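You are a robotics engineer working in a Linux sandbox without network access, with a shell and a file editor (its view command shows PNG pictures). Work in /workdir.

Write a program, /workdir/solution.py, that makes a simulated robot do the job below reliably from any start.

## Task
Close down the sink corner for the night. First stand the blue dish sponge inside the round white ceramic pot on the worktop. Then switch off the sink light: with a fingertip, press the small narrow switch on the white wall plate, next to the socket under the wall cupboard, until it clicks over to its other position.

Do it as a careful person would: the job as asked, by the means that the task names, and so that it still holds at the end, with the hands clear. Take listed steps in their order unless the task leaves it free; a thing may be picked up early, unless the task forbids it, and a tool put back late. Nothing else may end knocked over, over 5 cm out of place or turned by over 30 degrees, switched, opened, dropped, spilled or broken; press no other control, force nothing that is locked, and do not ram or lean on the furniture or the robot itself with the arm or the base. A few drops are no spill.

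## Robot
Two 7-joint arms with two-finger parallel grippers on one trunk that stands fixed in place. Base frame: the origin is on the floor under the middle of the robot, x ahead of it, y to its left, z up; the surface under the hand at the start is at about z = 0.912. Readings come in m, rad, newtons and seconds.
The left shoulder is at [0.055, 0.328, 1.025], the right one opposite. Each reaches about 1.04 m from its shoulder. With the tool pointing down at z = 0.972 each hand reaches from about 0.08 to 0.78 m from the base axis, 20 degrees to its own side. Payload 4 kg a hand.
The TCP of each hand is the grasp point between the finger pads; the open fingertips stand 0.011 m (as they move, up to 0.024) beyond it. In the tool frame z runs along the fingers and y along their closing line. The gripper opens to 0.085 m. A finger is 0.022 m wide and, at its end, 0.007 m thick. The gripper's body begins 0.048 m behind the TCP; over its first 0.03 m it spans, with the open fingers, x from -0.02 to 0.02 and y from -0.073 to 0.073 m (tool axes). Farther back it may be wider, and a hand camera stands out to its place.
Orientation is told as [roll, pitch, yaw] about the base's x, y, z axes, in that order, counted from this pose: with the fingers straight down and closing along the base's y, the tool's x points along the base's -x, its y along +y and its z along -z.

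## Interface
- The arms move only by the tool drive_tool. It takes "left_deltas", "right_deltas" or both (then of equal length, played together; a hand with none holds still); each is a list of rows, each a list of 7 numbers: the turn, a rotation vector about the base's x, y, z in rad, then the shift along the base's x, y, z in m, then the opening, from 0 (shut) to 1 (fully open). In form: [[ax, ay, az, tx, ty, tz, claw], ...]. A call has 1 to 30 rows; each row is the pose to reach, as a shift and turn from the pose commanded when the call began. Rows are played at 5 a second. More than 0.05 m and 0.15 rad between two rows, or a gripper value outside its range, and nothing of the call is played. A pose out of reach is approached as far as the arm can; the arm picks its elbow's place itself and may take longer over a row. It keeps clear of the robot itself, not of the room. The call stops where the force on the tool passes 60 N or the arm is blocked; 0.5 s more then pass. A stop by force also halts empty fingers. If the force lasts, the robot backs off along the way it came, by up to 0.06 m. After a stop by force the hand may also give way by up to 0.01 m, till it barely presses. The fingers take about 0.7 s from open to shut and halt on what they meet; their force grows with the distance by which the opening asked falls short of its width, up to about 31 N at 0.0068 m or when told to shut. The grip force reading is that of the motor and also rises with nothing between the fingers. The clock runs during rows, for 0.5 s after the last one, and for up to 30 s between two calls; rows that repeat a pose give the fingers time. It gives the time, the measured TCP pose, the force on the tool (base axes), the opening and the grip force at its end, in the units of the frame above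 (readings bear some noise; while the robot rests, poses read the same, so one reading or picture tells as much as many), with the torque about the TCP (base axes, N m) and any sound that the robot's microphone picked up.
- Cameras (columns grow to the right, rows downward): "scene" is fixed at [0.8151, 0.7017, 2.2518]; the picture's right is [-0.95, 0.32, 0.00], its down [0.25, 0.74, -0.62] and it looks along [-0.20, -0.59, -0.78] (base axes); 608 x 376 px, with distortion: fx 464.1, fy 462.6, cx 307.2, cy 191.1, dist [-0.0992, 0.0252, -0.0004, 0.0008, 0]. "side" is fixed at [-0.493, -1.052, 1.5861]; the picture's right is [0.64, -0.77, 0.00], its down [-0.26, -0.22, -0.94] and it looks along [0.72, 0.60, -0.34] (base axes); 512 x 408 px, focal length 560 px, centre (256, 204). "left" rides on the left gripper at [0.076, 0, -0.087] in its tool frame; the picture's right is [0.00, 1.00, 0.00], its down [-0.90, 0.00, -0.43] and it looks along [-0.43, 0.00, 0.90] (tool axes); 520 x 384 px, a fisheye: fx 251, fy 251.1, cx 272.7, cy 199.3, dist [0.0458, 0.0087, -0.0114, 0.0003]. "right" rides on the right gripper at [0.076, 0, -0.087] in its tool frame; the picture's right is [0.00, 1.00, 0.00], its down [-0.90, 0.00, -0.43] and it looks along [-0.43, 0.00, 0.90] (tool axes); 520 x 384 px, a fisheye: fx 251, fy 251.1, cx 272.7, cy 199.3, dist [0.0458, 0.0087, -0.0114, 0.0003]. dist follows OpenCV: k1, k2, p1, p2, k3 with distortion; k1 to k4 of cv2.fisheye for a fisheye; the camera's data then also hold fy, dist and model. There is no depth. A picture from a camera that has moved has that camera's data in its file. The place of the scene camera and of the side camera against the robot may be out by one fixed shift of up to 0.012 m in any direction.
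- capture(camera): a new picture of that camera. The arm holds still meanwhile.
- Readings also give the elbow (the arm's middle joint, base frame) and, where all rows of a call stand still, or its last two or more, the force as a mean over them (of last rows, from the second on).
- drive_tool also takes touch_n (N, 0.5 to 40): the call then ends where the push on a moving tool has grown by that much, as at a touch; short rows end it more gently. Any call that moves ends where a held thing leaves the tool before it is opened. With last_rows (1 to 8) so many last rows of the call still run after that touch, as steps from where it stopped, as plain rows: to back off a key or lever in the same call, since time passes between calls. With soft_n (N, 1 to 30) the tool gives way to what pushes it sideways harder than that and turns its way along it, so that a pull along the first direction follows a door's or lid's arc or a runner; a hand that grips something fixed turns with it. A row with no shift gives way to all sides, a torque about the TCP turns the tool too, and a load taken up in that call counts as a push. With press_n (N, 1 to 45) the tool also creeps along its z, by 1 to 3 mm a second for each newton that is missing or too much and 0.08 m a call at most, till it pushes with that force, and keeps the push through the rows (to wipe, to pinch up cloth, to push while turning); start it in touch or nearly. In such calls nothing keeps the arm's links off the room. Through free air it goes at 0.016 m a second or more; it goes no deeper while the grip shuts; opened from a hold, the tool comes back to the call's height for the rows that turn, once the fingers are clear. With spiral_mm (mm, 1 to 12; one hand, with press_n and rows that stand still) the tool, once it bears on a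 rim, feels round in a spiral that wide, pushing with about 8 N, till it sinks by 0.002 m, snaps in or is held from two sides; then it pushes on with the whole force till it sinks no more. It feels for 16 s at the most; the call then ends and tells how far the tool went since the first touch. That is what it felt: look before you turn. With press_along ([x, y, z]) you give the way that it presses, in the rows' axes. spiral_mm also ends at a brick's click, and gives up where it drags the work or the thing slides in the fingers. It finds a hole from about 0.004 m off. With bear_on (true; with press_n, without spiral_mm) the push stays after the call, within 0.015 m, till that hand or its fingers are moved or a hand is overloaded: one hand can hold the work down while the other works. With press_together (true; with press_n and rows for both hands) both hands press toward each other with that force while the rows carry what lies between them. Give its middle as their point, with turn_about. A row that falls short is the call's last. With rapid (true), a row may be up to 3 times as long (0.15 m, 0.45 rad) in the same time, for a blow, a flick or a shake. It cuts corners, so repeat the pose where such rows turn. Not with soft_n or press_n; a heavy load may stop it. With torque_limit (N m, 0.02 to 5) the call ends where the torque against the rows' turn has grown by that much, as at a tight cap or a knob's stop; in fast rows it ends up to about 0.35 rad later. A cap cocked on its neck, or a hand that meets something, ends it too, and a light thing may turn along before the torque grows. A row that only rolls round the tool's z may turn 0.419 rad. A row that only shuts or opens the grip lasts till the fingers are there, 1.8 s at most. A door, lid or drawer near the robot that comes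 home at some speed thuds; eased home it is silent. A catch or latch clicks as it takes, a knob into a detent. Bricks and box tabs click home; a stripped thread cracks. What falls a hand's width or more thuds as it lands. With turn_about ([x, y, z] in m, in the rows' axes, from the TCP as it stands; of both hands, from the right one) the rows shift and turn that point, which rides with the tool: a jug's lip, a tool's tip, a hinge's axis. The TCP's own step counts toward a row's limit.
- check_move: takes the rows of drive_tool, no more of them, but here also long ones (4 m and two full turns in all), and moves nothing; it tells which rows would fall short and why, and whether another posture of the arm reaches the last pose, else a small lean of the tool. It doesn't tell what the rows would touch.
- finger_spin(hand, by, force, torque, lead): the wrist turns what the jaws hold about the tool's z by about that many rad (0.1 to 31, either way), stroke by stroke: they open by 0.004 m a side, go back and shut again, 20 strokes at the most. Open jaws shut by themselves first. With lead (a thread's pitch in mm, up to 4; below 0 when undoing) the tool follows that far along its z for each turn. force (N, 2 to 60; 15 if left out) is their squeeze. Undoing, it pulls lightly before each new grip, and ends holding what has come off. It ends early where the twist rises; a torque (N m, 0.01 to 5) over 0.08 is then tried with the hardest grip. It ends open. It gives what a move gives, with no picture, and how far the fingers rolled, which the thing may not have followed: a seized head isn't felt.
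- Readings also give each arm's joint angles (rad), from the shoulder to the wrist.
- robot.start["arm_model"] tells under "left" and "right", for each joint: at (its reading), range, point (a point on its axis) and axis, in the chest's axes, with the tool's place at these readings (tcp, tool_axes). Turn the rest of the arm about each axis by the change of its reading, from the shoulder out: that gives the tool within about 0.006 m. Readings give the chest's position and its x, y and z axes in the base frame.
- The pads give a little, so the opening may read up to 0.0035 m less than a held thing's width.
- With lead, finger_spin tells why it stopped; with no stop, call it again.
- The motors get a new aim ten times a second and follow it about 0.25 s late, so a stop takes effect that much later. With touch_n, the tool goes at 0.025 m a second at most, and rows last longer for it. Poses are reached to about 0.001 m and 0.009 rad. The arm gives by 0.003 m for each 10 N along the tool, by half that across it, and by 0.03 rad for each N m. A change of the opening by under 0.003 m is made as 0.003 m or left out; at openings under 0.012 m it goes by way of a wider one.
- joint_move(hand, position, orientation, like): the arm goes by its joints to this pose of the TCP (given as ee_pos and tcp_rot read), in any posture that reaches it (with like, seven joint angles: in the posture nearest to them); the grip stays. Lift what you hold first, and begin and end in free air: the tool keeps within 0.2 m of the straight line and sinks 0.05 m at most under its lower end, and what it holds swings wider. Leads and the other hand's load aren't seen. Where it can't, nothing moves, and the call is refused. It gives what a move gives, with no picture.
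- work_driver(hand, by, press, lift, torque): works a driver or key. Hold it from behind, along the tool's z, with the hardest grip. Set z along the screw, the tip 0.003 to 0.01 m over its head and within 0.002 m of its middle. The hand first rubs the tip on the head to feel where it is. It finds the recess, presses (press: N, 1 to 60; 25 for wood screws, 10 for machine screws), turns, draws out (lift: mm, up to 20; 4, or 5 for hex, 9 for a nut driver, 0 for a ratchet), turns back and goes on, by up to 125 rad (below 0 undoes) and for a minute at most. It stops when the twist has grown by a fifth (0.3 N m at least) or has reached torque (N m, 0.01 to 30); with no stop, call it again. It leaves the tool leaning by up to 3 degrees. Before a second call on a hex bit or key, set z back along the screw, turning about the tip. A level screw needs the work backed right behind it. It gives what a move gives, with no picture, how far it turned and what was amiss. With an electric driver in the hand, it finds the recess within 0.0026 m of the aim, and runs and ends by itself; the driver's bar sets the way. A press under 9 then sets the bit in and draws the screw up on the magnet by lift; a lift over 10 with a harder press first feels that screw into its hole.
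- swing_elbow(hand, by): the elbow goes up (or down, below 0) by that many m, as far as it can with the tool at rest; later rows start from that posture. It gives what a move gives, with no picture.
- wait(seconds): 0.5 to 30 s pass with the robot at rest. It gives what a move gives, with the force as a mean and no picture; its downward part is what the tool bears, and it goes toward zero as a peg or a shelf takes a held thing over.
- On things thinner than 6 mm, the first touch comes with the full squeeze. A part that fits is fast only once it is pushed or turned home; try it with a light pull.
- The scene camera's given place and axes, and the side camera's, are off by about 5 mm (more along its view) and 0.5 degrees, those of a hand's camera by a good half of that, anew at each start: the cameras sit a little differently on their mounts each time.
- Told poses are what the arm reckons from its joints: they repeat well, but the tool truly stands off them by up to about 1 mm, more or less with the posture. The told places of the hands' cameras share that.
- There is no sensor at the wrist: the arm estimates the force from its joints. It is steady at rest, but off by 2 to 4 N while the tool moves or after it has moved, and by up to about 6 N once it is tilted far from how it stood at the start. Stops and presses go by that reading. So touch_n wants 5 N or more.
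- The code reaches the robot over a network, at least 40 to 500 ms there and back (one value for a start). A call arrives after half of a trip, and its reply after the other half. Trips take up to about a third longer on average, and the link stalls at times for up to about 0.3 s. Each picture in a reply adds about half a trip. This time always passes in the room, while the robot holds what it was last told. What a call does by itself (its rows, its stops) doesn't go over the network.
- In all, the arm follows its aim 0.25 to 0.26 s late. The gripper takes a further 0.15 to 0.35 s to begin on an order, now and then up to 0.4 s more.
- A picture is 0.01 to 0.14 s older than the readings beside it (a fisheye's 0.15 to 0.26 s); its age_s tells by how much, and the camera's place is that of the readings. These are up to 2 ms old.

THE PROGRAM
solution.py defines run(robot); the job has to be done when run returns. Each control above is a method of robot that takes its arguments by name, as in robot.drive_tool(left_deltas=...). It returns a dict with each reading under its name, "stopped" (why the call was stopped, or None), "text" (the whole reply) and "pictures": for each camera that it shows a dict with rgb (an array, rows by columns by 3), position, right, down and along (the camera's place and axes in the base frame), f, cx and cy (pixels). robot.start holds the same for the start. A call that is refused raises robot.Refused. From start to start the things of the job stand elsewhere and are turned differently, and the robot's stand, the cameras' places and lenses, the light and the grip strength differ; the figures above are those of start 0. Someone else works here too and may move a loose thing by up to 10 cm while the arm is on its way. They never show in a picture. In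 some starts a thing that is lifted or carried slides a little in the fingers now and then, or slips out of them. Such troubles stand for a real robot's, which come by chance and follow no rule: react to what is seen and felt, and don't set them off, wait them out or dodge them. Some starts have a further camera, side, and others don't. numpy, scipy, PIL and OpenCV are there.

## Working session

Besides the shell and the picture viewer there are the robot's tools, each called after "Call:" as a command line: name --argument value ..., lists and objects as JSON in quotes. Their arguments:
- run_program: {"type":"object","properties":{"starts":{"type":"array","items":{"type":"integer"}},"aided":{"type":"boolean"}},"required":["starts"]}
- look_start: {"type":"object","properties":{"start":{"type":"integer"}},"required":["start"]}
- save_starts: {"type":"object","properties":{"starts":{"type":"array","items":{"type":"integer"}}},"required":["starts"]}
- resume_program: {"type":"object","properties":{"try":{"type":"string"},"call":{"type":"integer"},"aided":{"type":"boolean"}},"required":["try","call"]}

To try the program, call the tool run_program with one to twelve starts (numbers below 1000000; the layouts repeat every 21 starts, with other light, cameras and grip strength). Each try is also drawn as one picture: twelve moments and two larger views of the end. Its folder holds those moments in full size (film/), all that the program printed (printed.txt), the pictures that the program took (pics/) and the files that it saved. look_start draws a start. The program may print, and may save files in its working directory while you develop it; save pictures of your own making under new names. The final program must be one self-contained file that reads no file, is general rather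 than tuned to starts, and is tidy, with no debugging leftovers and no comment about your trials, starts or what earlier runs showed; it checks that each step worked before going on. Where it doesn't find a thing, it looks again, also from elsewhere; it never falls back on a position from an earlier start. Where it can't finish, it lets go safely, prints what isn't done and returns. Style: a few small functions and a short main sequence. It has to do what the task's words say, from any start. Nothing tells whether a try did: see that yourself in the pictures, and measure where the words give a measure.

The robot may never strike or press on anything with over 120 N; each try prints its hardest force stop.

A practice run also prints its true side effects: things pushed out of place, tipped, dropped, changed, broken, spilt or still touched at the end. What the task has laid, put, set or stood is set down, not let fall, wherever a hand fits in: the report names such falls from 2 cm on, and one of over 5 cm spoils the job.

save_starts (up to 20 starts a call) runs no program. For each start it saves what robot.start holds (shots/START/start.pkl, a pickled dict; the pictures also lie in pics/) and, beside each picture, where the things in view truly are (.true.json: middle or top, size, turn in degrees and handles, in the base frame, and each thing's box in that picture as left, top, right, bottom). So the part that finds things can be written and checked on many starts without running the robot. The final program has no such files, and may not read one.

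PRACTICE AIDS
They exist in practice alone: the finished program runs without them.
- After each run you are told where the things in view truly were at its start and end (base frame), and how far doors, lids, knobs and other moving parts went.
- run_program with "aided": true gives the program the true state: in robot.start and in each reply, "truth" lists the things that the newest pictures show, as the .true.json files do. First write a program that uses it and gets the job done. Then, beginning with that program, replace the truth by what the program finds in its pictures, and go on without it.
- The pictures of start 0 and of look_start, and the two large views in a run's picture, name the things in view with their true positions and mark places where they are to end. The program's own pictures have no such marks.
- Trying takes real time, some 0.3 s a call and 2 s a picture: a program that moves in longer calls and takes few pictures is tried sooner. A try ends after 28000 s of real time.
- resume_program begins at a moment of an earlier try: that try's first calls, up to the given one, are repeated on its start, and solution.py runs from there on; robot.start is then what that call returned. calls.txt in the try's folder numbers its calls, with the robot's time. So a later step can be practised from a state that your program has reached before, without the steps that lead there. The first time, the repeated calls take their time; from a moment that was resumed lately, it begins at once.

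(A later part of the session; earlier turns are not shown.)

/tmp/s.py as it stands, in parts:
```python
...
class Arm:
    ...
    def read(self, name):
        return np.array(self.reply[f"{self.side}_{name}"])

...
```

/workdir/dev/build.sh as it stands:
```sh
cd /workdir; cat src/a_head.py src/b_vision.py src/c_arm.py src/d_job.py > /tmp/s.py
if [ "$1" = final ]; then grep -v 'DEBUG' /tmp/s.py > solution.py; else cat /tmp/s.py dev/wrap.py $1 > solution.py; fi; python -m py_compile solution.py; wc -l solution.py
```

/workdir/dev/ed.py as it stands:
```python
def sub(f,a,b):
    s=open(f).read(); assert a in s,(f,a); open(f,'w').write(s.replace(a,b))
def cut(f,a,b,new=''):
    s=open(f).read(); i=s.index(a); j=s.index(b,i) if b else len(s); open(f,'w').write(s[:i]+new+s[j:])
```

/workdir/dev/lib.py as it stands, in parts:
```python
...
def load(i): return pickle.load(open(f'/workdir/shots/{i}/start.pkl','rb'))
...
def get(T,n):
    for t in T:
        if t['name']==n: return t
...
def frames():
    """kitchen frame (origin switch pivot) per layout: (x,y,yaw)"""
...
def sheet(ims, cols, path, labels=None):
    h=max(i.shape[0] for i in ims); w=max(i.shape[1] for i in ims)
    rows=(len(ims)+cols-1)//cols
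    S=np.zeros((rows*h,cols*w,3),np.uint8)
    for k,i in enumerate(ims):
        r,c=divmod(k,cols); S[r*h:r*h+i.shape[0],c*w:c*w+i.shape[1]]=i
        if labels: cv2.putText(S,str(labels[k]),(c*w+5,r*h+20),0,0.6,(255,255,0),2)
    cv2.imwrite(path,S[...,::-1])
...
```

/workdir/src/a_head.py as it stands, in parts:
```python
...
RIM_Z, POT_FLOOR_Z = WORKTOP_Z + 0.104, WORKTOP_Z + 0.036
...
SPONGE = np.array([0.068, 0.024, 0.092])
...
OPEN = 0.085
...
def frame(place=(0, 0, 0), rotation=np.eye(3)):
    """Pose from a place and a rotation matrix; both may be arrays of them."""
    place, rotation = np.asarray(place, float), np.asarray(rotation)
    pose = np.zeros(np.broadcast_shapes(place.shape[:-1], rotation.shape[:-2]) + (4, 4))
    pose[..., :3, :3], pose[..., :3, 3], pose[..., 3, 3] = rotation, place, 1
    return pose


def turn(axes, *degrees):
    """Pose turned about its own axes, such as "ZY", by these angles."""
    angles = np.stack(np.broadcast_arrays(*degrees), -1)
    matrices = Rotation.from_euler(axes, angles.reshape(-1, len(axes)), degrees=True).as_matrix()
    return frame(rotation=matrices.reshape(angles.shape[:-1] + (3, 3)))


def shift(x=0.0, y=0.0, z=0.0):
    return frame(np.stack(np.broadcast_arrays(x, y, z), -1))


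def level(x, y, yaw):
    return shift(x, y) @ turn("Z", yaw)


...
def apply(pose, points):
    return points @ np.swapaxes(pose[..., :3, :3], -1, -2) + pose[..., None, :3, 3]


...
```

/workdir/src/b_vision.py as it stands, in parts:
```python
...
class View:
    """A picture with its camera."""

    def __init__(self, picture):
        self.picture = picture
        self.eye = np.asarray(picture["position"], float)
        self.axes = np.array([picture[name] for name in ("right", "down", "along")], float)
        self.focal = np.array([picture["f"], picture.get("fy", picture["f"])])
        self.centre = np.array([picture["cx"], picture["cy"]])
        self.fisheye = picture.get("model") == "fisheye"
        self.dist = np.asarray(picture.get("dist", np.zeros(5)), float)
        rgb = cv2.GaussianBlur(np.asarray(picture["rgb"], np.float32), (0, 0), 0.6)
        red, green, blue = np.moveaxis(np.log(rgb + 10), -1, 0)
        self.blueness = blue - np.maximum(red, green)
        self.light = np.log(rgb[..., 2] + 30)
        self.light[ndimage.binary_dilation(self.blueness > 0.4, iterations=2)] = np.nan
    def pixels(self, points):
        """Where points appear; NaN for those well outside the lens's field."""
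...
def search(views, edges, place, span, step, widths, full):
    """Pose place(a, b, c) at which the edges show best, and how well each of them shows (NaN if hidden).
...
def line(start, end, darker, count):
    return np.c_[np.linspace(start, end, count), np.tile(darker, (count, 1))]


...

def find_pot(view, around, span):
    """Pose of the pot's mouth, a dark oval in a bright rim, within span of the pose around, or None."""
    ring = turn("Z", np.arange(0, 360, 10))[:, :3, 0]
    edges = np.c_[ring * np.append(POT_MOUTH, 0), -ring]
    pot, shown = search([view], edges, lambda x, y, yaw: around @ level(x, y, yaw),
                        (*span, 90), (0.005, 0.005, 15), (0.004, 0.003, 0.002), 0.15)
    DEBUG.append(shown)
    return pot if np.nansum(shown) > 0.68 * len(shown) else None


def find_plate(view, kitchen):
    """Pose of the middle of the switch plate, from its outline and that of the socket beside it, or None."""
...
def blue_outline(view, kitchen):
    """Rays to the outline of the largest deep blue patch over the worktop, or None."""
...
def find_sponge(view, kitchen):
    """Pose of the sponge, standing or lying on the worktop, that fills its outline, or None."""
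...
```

View /workdir/dev/log.png

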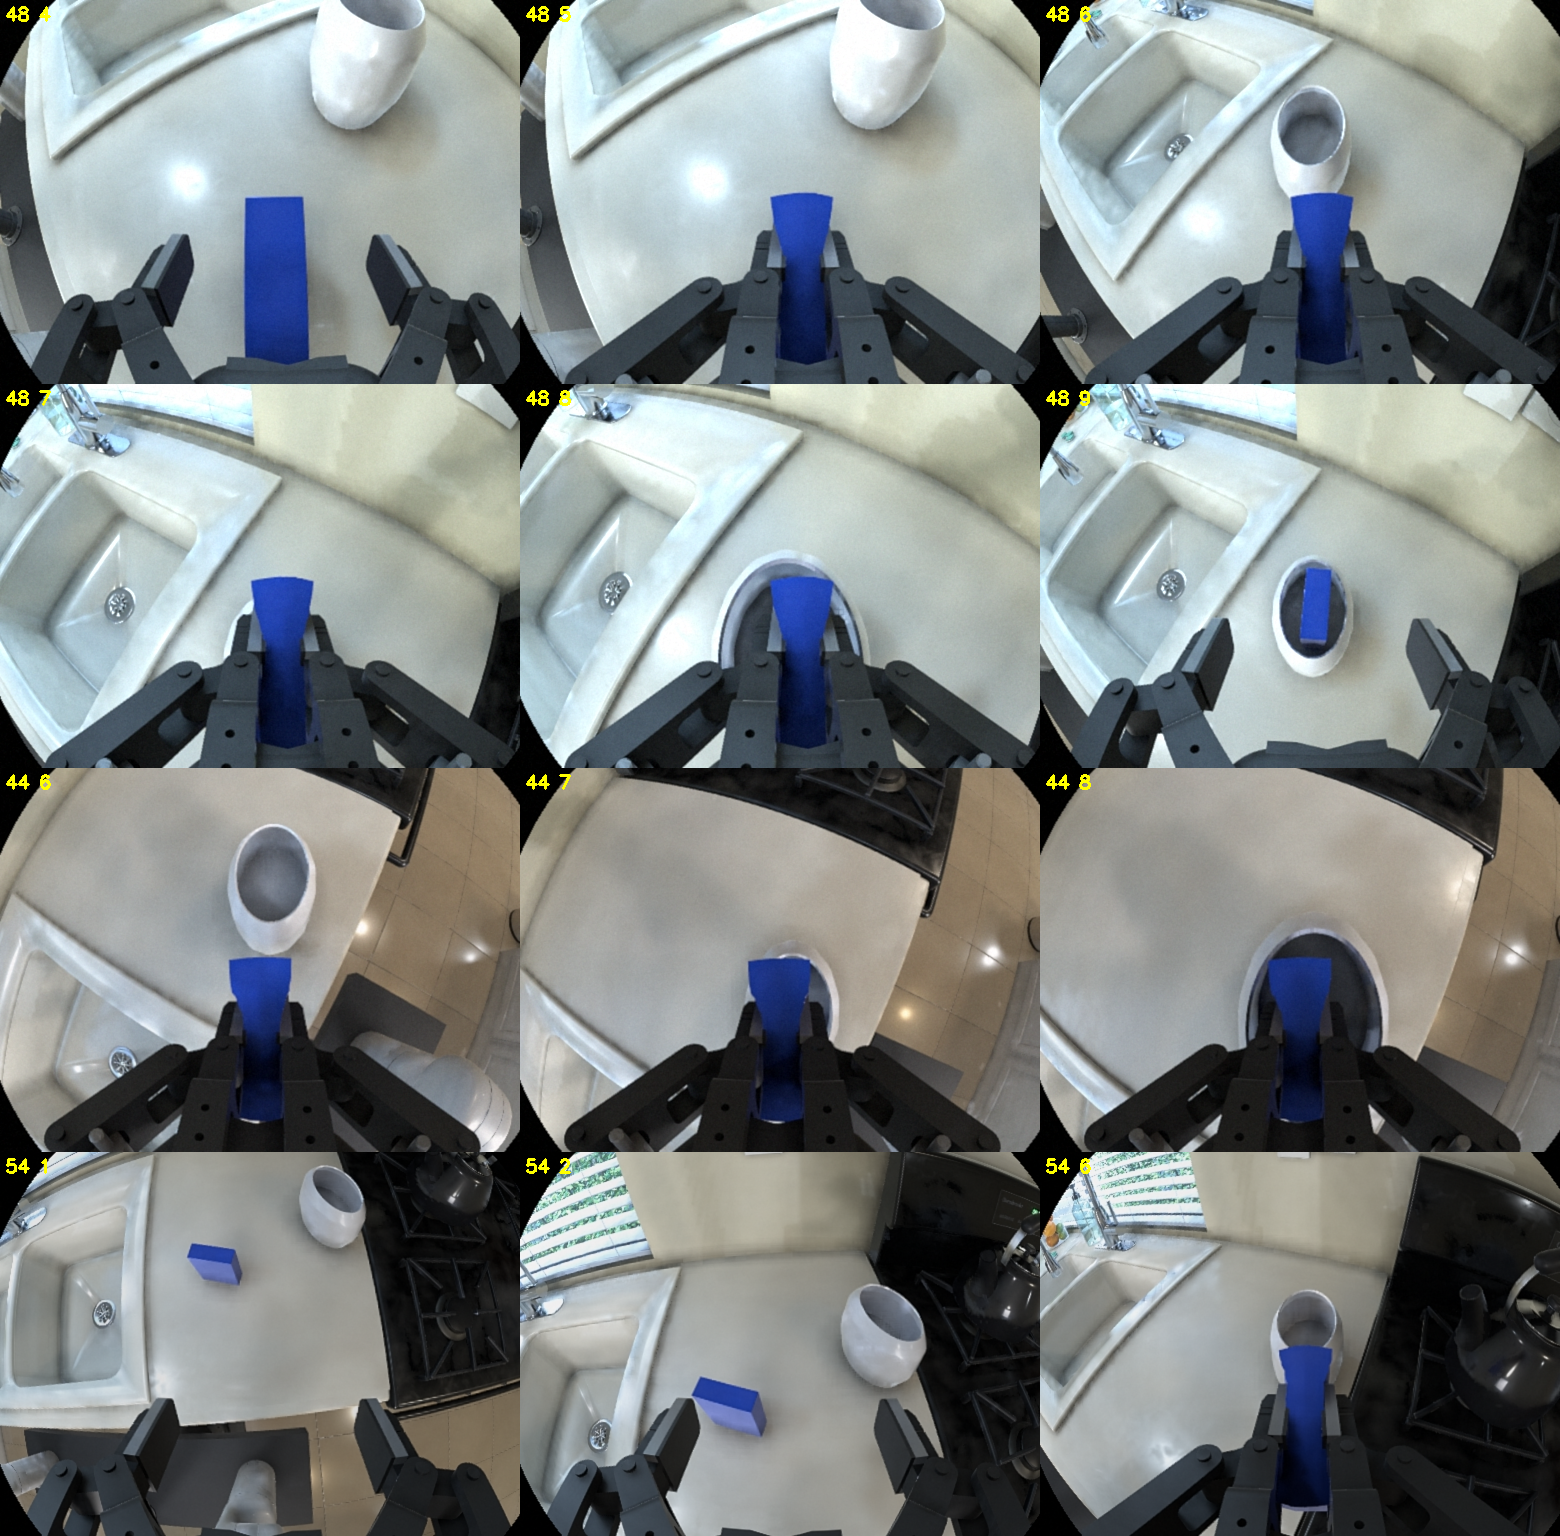

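```bash
cd /workdir; python - <<'E'
import sys; sys.path.insert(0,'dev')
from ed import *
f='src/b_vision.py'
sub(f,'''    """A picture with its camera."""

    def __init__(self, picture):
        self.picture = picture
        self.eye = np.asarray(picture["position"], float)
        self.axes = np.array([picture[name] for name in ("right", "down", "along")], float)
''','''    """A picture with its camera, which may be moved by a pose."""

    def __init__(self, picture, moved=np.eye(4)):
        self.eye = apply(moved, np.asarray(picture["position"]))[0]
        self.axes = np.array([picture[name] for name in ("right", "down", "along")]) @ moved[:3, :3].T
''')
sub(f,'def find_pot(','''def find_fingers(views):
    """By how much the open fingertips seem shifted in views that are given in the tool's frame."""
    x, inner, outer, z = 0.011, OPEN / 2, OPEN / 2 + 0.007, 0.011
    finger = np.r_[line((x, inner + 0.001, z), (x, outer - 0.001, z), (-0.8, 0, -0.6), 8),
                   line((x, inner, z), (-x, inner, z), (0, 1, 0), 10)[1:-1],
                   line((-x, inner, z), (-x, inner, z - 0.03), (0, 1, 0), 10)[1:-1],
                   line((x, outer, z), (x, outer, z - 0.012), (0, -1, 0), 10)[1:-1]]
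    seeming, shown = search(views, np.r_[finger, finger * (1, -1, 1, 1, -1, 1)], shift,
                            (0.012,) * 3, (0.001,) * 3, (0.0012, 0.0007, 0.0005), 1.0)
    DEBUG.append(shown)
    return seeming[:3, 3]


def find_pot(''')
E
cat > dev/off.py <<'E'
import sys,glob,pickle; sys.path.insert(0,'/workdir/dev')
import lib, numpy as np
DEBUG=[]
exec(open('/workdir/src/a_head.py').read()+open('/workdir/src/b_vision.py').read())
np.set_printoptions(suppress=True,linewidth=200)
def pics(d):
    """[(k,tag,picture,tool,truth)] of hand pictures"""
    L=pickle.load(open(d+'/log.pkl','rb')); C=pickle.load(open(d+'/calls.pkl','rb')); out=[]; n=0
    for l in open(d+'/trace.txt'):
        if l.startswith('  c'): n+=1
        if l.startswith('  pic'):
            k=int(l.split()[0][3:])
            if k>=len(L): break
            tag,cam,rep=L[k]
            if cam in('left','right'):
                r=C[n-1][2]; out.append((k,tag,rep['pictures'][cam],frame(r[cam+'_ee_pos'],Rotation.from_euler('xyz',r[cam+'_tcp_rot']).as_matrix()@np.diag([-1,1,-1])),{**L[-1][2]['known'],**rep['known']}))
    return out,L[0][2]
def tpot(T): t=T['sponge pot']; return shift(z=RIM_Z)@level(*(t.get('centre') or t['top'])[:2],t['yaw'])
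def tsponge(T):
    t=T['dish sponge']; C=np.array(t['corners'])[:,:2]; d=np.linalg.svd(C-C.mean(0))[2][0]
    return frame(t['centre'])@turn('Z',np.degrees(np.arctan2(d[1],d[0])))
def tk(d): F=lib.frames()[int(d.split('start')[-1])%21]; return level(F[0],F[1],np.degrees(F[2]))
def dyaw(a,b): return round((np.degrees(np.arctan2(a[1,0],a[0,0])-np.arctan2(b[1,0],b[0,0]))+90)%180-90)
E
cat > dev/t3.py <<'E'
from off import *
ims=[];lab=[]
for d in sorted(glob.glob('/workdir/runs/00[78]_*')):
    P,st=pics(d); c=find_fingers([View(p,inv(t)) for k,tag,p,t,T in P[:2]]); q=np.nanmean(DEBUG[-1]); out=f"{d[-2:]} c{(c*1000).round(1)} q{q:.2f}"
    for k,tag,p,t,T in P:
        if tag=='pick_up' and 'sp' not in out:
            v=View(p,frame(-t[:3,:3]@c)); s=find_sponge(v,tk(d)); out+=f' sp{((s[:3,3]-tsponge(T)[:3,3])*1000).round()[:2]} {DEBUG[-1][0]}'
            im=cv2.resize(p['rgb'],None,fx=3,fy=3,interpolation=cv2.INTER_NEAREST); r=blue_outline(v,tk(d)); uv=v.pixels(v.eye+r)
            for u in uv: cv2.circle(im,tuple((u*3+1).round().astype(int)),0,(255,255,0),-1)
            for u in v.pixels(apply(tsponge(T),np.array(list(product((-.5,.5),repeat=3)))*SPONGE)): cv2.circle(im,tuple((u*3+1).round().astype(int)),2,(255,0,0),-1)
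            m=(uv.mean(0)*3).astype(int); ims.append(im[m[1]-170:m[1]+170,m[0]-150:m[0]+150]); lab.append(d[-2:])
        if tag=='set_down' and 'pot' not in out:
            v=View(p,frame(-t[:3,:3]@c)); s=find_pot(v,tpot(T)@level(0.011,0.013,7),(0.05,0.05)); out+=f' pot{((s[:3,3]-tpot(T)[:3,3])*1000).round()[:2]} {dyaw(s,tpot(T))}' if s is not None else ' pot-'
        if tag.startswith('press') and 'pl' not in out:
            v=View(p,frame(-t[:3,:3]@c)); s=find_plate(v,tk(d)); out+=f" pl{((s[:3,3]-T['sink light switch']['pivot'])*1000).round()}"
    print(out)
lib.sheet(ims,5,'/workdir/dev/log.png',lab)
E
cd dev; python t3.py
```

```text
13 c[-2.3 -0.2  1.9] q0.26 sp[ 1. -3.] 1.6 pot[1. 0.] -5 pl[ 5.  1. -0.]
t7 c[-2.7  0.8 -5.8] q0.29 sp[ 3. -0.] 1.3 pot[2. 1.] 0 pl[ 5.  1. -0.]
t8 c[-2.7 -0.2  1.3] q0.22 sp[ 4. -0.] 1.5 pot[ 3. -1.] 0 pl[ 5. -0.  1.]
42 c[-0.6 -2.6 -6.1] q0.25 sp[-0. -4.] 0.9 pot[-1. -1.] 0 pl[ 4. -0. -1.]
43 c[ 3.7  1.8 -6.1] q0.28 sp[1. 1.] 3.2 pot[-2.  3.] 0 pl[ 5.  1. -4.]
44 c[-0.3 -5.  -1. ] q0.30 sp[2. 1.] 1.6 pot[1. 0.] 2 pl[ 5.  2. -0.]
45 c[ 0.4  2.2 -3.2] q0.23 sp[-0. -1.] 1.5 pot[2. 1.] 2 pl[ 3.  1. -0.]
46 c[-2.2 -0.9 -1.3] q0.28 sp[1. 2.] 2.6 pot[ 2. -1.] 0 pl[ 5. -2.  0.]
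47 c[-0.6  1.6 -0.3] q0.28 sp[5. 2.] 2.6 pot[3. 3.] -1 pl[7. 2. 2.]
48 c[ 4.9  4.1 -6.4] q0.28 sp[2. 5.] 4.4 pot[-0. -1.] -3 pl[ 4. -1. -0.]
51 c[ 0.4 -1.8 -3.8] q0.24 sp[2. 3.] 2.3 pot[1. 1.] 0 pl[6. 1. 0.]
52 c[-1.1  0.9 -0.9] q0.30 sp[ 1. -3.] 2.1 pot[ 0. -2.] -3 pl[ 4. -1. -2.]
53 c[-4.8 -0.3  2.2] q0.20 sp[ 2. -4.] 2.6 pot[ 4. -2.] 2 pl[-0. -0.  2.]
54 c[  1.   -3.2 -10.6] q0.28 sp[-1.  3.] 2.0 pot[2. 2.] 4
56 c[ 2.9 -0.3 -1. ] q0.29 sp[-1.  4.] 3.0 pot[-0.  0.] 2 pl[ 5.  1. -2.]
```

View /workdir/dev/log.png

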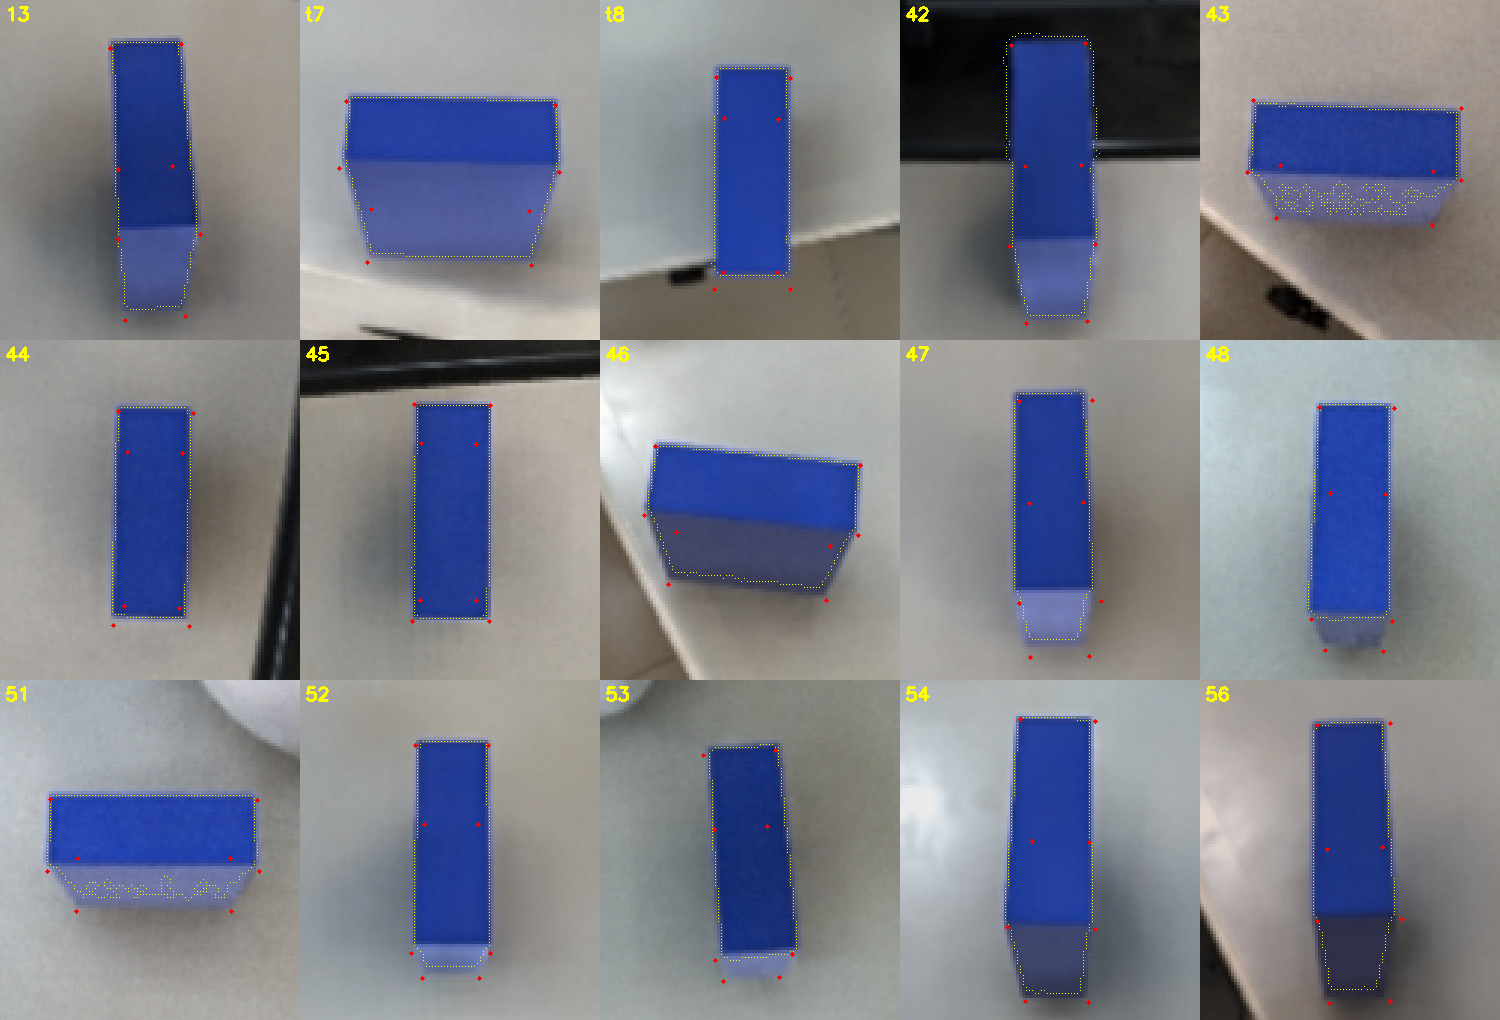

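```bash
cd /workdir && ls . src dev runs && cat src/a_head.py src/b_vision.py
```

```text
.:
__pycache__
dev
pics
runs
shots
solution.py
src
start0

dev:
base_explore.py
build.sh
ed.py
frames.json
frames.py
g.png
layouts.py
lib.py
log.png
logA.png
logview.py
m.png
m1.py
m2.py
mc.py
mc1.txt
mc2.txt
off.py
ortho.png
ortho.py
ortho2.py
s1.png
s2.png
s3.png
s4.png
see.sh
sheet.py
survey.py
t1.py
t2.py
t3.py
why.py
wrap.py

runs:
002_start1
004_start12
005_start12
006_start12
006_start6
007_start13
007_start7
007_start8
008_start42
008_start43
008_start44
008_start45
008_start46
008_start47
008_start48
008_start51
008_start52
008_start53
008_start54
008_start56

src:
a_head.py
b_vision.py
c_arm.py
d_job.py
"""Stand the dish sponge in the ceramic pot, then switch the sink light off.

Poses are 4x4 matrices in the base frame, lengths are metres. The kitchen frame has its origin on the
floor under the light switch, x into the wall and y towards the sink; it is found in the pictures.
"""
from itertools import accumulate, product

import cv2
import numpy as np
from numpy.linalg import inv, norm
from scipy import ndimage
from scipy.optimize import least_squares
from scipy.spatial.transform import Rotation

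# Sizes of the furniture and of the things.
WORKTOP_Z, SWITCH_Z = 0.912, 1.193
WORKTOP_FRONT, STOVE_SIDE, SINK_SIDE = -0.636, -0.222, 0.195
RIM_Z, POT_FLOOR_Z = WORKTOP_Z + 0.104, WORKTOP_Z + 0.036
POT_MOUTH = np.array([0.049, 0.032])
POT_BOX = (-0.065, -0.043, -0.104), (0.065, 0.043, -0.004)
SPONGE = np.array([0.068, 0.024, 0.092])
FURNITURE = [((-0.65, -2, 0), (1, 2, WORKTOP_Z)),  # worktop
             ((0, -2, 0), (1, 2, 3)),  # wall
             ((-0.335, -2, 1.35), (1, 0.10, 3)),  # wall cupboard
             ((-0.37, -0.20, 1.41), (1, -0.14, 1.51)),  # its knob
             ((-0.41, -2, 1.35), (1, STOVE_SIDE, 3)),  # microwave
             ((-0.70, -2, 0), (1, STOVE_SIDE, 0.96)),  # stove
             ((-0.10, -2, 0), (1, STOVE_SIDE, 1.19)),  # its back panel
             ((-0.35, -0.54, 0), (1, -0.29, 1.18)),  # kettle
             ((-0.34, 0.50, 0), (1, 0.90, 1.33))]  # tap
ROBOT_BODY = [((-0.09, -0.04, 0), (-0.01, 0.04, 1.5)), ((-0.09, -0.09, 1.5), (0.08, 0.09, 1.65))]
# Balls that cover the hand's body and its camera: x, y, z in the tool frame, and radius.
HAND = [*((0, 0, -z, 0.043) for z in (0.11, 0.16, 0.21, 0.26)), (0, 0, -0.07, 0.023), (-0.04, 0, -0.11, 0.028),
        (0.08, 0, -0.10, 0.03), (0.05, -0.025, -0.15, 0.03), (0.05, 0.025, -0.15, 0.03)]
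OPEN = 0.085
FINGERTIP, CAMERA, SIGHT = np.array([(-0.011, 0, 0.024), (0.076, 0, -0.087), (-0.26, 0, 0.966)])
# Where to look for things: a point of the kitchen, and the camera's distance, bearing and tilt.
VIEWPOINTS = [((x, y, 0.97), 0.38, bearing, tilt) for y, bearing in ((-0.02, 0), (-0.1, -30), (0.1, 30))
              for x, tilt in ((-0.45, 30), (-0.22, 60))]


class Failed(Exception):
    """A step that can't be finished."""


class NoWay(Failed):
    """A move for which the arm has no room or reach."""


# ---- geometry

def frame(place=(0, 0, 0), rotation=np.eye(3)):
    """Pose from a place and a rotation matrix; both may be arrays of them."""
    place, rotation = np.asarray(place, float), np.asarray(rotation)
    pose = np.zeros(np.broadcast_shapes(place.shape[:-1], rotation.shape[:-2]) + (4, 4))
    pose[..., :3, :3], pose[..., :3, 3], pose[..., 3, 3] = rotation, place, 1
    return pose


def turn(axes, *degrees):
    """Pose turned about its own axes, such as "ZY", by these angles."""
    angles = np.stack(np.broadcast_arrays(*degrees), -1)
    matrices = Rotation.from_euler(axes, angles.reshape(-1, len(axes)), degrees=True).as_matrix()
    return frame(rotation=matrices.reshape(angles.shape[:-1] + (3, 3)))


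def shift(x=0.0, y=0.0, z=0.0):
    return frame(np.stack(np.broadcast_arrays(x, y, z), -1))


def level(x, y, yaw):
    return shift(x, y) @ turn("Z", yaw)


def pointing(bearing, tilt):
    """Attitude of the tool with the camera on top, tilted from straight down towards this bearing."""
    return turn("ZYZ", bearing, 180 - tilt, 180)


def apply(pose, points):
    return points @ np.swapaxes(pose[..., :3, :3], -1, -2) + pose[..., None, :3, 3]


def offset(start, end):
    """Rotation vector and shift that lead from one pose to the other."""
    spin = Rotation.from_matrix(end[..., :3, :3] @ np.swapaxes(start[..., :3, :3], -1, -2))
    return np.concatenate([spin.as_rotvec(), end[..., :3, 3] - start[..., :3, 3]], -1)


def apart(first, second):
    return norm(first[:3, 3] - second[:3, 3])



# ---- pictures

class View:
    """A picture with its camera, which may be moved by a pose."""

    def __init__(self, picture, moved=np.eye(4)):
        self.eye = apply(moved, np.asarray(picture["position"]))[0]
        self.axes = np.array([picture[name] for name in ("right", "down", "along")]) @ moved[:3, :3].T
        self.focal = np.array([picture["f"], picture.get("fy", picture["f"])])
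        self.centre = np.array([picture["cx"], picture["cy"]])
        self.fisheye = picture.get("model") == "fisheye"
        self.dist = np.asarray(picture.get("dist", np.zeros(5)), float)
        rgb = cv2.GaussianBlur(np.asarray(picture["rgb"], np.float32), (0, 0), 0.6)
        red, green, blue = np.moveaxis(np.log(rgb + 10), -1, 0)
        self.blueness = blue - np.maximum(red, green)
        self.light = np.log(rgb[..., 2] + 30)
        self.light[ndimage.binary_dilation(self.blueness > 0.4, iterations=2)] = np.nan

    def pixels(self, points):
        """Where points appear; NaN for those well outside the lens's field."""
        x, y, z = np.moveaxis(((points - self.eye) @ self.axes.T).astype(np.float32), -1, 0)
        k, off = self.dist.astype(np.float32), np.hypot(x, y) + 1e-9
        if self.fisheye:
            r = np.arctan2(off, z)
            bent = r * np.polyval([k[3], k[2], k[1], k[0], 1], r * r)
        else:
            r = off / np.maximum(z, 1e-3)
            bent = r * np.polyval([k[4], k[1], k[0], 1], r * r)
        scale = np.where(r < (1.05 if self.fisheye else 1.3), bent / off, np.nan)
        return np.stack([x * scale, y * scale], -1) * self.focal + self.centre

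    def rays(self, pixels):
        undistort = cv2.fisheye.undistortPoints if self.fisheye else cv2.undistortPoints
        flat = undistort(((pixels - self.centre) / self.focal)[:, None], np.eye(3), self.dist)[:, 0]
        rays = np.c_[flat, np.ones(len(flat))] @ self.axes
        return rays / np.linalg.norm(rays, axis=1, keepdims=True)

    def meets(self, ray, z):
        """Where a ray reaches this height."""
        return self.eye + ray * (z - self.eye[2]) / ray[2]

    def brightness(self, points):
        """Log brightness at points; NaN where they aren't shown."""
        u, v = np.moveaxis(np.nan_to_num(self.pixels(points), nan=-9), -1, 0)
        return ndimage.map_coordinates(self.light, [v, u], order=1, cval=np.nan)


def search(views, edges, place, span, step, widths, full):
    """Pose place(a, b, c) at which the edges show best, and how well each of them shows (NaN if hidden).

    Each edge is a point and the direction to its darker side. The grid gets finer with each of the widths.
    """
    def contrast(grid, width):
        bright, dark = (apply(place(*grid.T), edges[:, :3] + way * width * edges[:, 3:]) for way in (-1, 1))
        return np.hstack([np.tanh((view.brightness(bright) - view.brightness(dark)) / full) for view in views])

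    best, span, step = np.zeros(3), np.array(span), np.array(step)
    for width in widths:
        grid = best + step * np.array(list(product(*(range(-round(n), round(n) + 1) for n in span / step))))
        scores = [np.nansum(contrast(part, width), 1) for part in np.array_split(grid, len(grid) // 4000 + 1)]
        best, span, step = grid[np.concatenate(scores).argmax()], step * 2, step / 3
    return place(*best), contrast(best[None], widths[-1])[0]


def line(start, end, darker, count):
    return np.c_[np.linspace(start, end, count), np.tile(darker, (count, 1))]


def find_kitchen(views):
    """Kitchen frame, from the edges of the worktop, or None."""
    corner = WORKTOP_FRONT, STOVE_SIDE, WORKTOP_Z
    edges = np.r_[line(corner, (-0.02, STOVE_SIDE, WORKTOP_Z), (0, -1, 0), 24),
                  line(corner, (WORKTOP_FRONT, 1.0, WORKTOP_Z), (-1, 0, 0), 40)]
    kitchen, shown = search(views, edges, lambda x, y, yaw: level(0.95 + x, y, yaw),
                            (0.3, 0.9, 15), (0.025, 0.025, 2.5), (0.025, 0.012, 0.008), 0.4)
    DEBUG.append(np.nansum(shown))
    return kitchen if np.nansum(shown) > 25 else None


def find_fingers(views):
    """By how much the open fingertips seem shifted in views that are given in the tool's frame."""
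    x, inner, outer, z = 0.011, OPEN / 2, OPEN / 2 + 0.007, 0.011
    finger = np.r_[line((x, inner + 0.001, z), (x, outer - 0.001, z), (-0.8, 0, -0.6), 8),
                   line((x, inner, z), (-x, inner, z), (0, 1, 0), 10)[1:-1],
                   line((-x, inner, z), (-x, inner, z - 0.03), (0, 1, 0), 10)[1:-1],
                   line((x, outer, z), (x, outer, z - 0.012), (0, -1, 0), 10)[1:-1]]
    seeming, shown = search(views, np.r_[finger, finger * (1, -1, 1, 1, -1, 1)], shift,
                            (0.012,) * 3, (0.001,) * 3, (0.0012, 0.0007, 0.0005), 1.0)
    DEBUG.append(shown)
    return seeming[:3, 3]


def find_pot(view, around, span):
    """Pose of the pot's mouth, a dark oval in a bright rim, within span of the pose around, or None."""
    ring = turn("Z", np.arange(0, 360, 10))[:, :3, 0]
    edges = np.c_[ring * np.append(POT_MOUTH, 0), -ring]
    pot, shown = search([view], edges, lambda x, y, yaw: around @ level(x, y, yaw),
                        (*span, 90), (0.005, 0.005, 15), (0.004, 0.003, 0.002), 0.15)
    DEBUG.append(shown)
    return pot if np.nansum(shown) > 0.68 * len(shown) else None


def find_plate(view, kitchen):
    """Pose of the middle of the switch plate, from its outline and that of the socket beside it, or None."""
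    sides = [line((0, y + half_y * (a + 0.8 * b), half_z * (b + 0.8 * a)),
                  (0, y + half_y * (a - 0.8 * b), half_z * (b - 0.8 * a)), (0, a, b), 6)
             for y, half_y, half_z in ((0, 0.034, 0.058), (-0.081, 0.043, 0.043))
             for a, b in ((1, 0), (-1, 0), (0, 1), (0, -1))]
    plate, shown = search([view], np.vstack(sides), lambda x, y, z: kitchen @ shift(x, y, SWITCH_Z + z),
                          (0.04, 0.08, 0.04), (0.01, 0.004, 0.004), (0.004, 0.002, 0.0012), 0.15)
    DEBUG.append(shown)
    return plate if np.nansum(shown) > 0.4 * len(shown) else None


def blue_outline(view, kitchen):
    """Rays to the outline of the largest deep blue patch over the worktop, or None."""
    seeds = ndimage.binary_opening(view.blueness > 0.5)
    labels, count = ndimage.label(seeds)
    for index in np.argsort(-np.bincount(labels[seeds], minlength=count + 1))[:min(count, 8)]:
        core = labels == index
        ray = view.rays(np.argwhere(core).mean(0)[None, ::-1])[0]
        x, y, _ = apply(inv(kitchen), view.meets(ray, WORKTOP_Z + 0.05))[0]
        if core.sum() > 40 and ray[2] < 0 and -0.8 < x < 0.2 and -0.5 < y < 0.5:
            patch = ndimage.binary_propagation(core, mask=view.blueness > 0.3)
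            outline = patch & ~ndimage.binary_erosion(patch)
            return view.rays(np.argwhere(outline)[:, ::-1].astype(float))
    return None


def outline_errors(view, rays, sponge):
    """By how much the sponge at this pose would stick out of the seen outline, in 24 directions."""
    axis = rays.mean(0) / norm(rays.mean(0))
    around = turn("Z", np.arange(0, 360, 15))[:, :2, 0] @ np.linalg.svd(axis[None])[2][1:]
    corners = apply(sponge, np.array(list(product((-0.5, 0.5), repeat=3))) * SPONGE) - view.eye
    model, seen = (((points / (points @ axis)[:, None]) @ around.T).max(0) for points in (corners, rays))
    return (model - seen) * norm(sponge[:3, 3] - view.eye)


def find_sponge(view, kitchen):
    """Pose of the sponge, standing or lying on the worktop, that fills its outline, or None."""
    rays, fits = blue_outline(view, kitchen), []
    if rays is None:
        return None
    for rest, yaw in product(turn("XY", (0, 90, 0), (0, 0, 90)), range(5, 180, 45)):
        rest = shift(z=WORKTOP_Z + np.abs(rest[2, :3]) @ SPONGE / 2) @ rest
        x, y, _ = view.meets(rays.mean(0), rest[2, 3])
        fit = least_squares(lambda p: outline_errors(view, rays, level(*p) @ rest), (x, y, yaw), x_scale=(1, 1, 1500))
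        fits.append((np.sqrt(np.mean(fit.fun ** 2)), level(*fit.x) @ rest))
    misfit, sponge = min(fits, key=lambda fit: fit[0])
    DEBUG.append([round(1000 * float(min(f[0] for f in fits[k:k + 4])), 1) for k in (0, 4, 8)])
    return sponge if misfit < 0.005 else None
```

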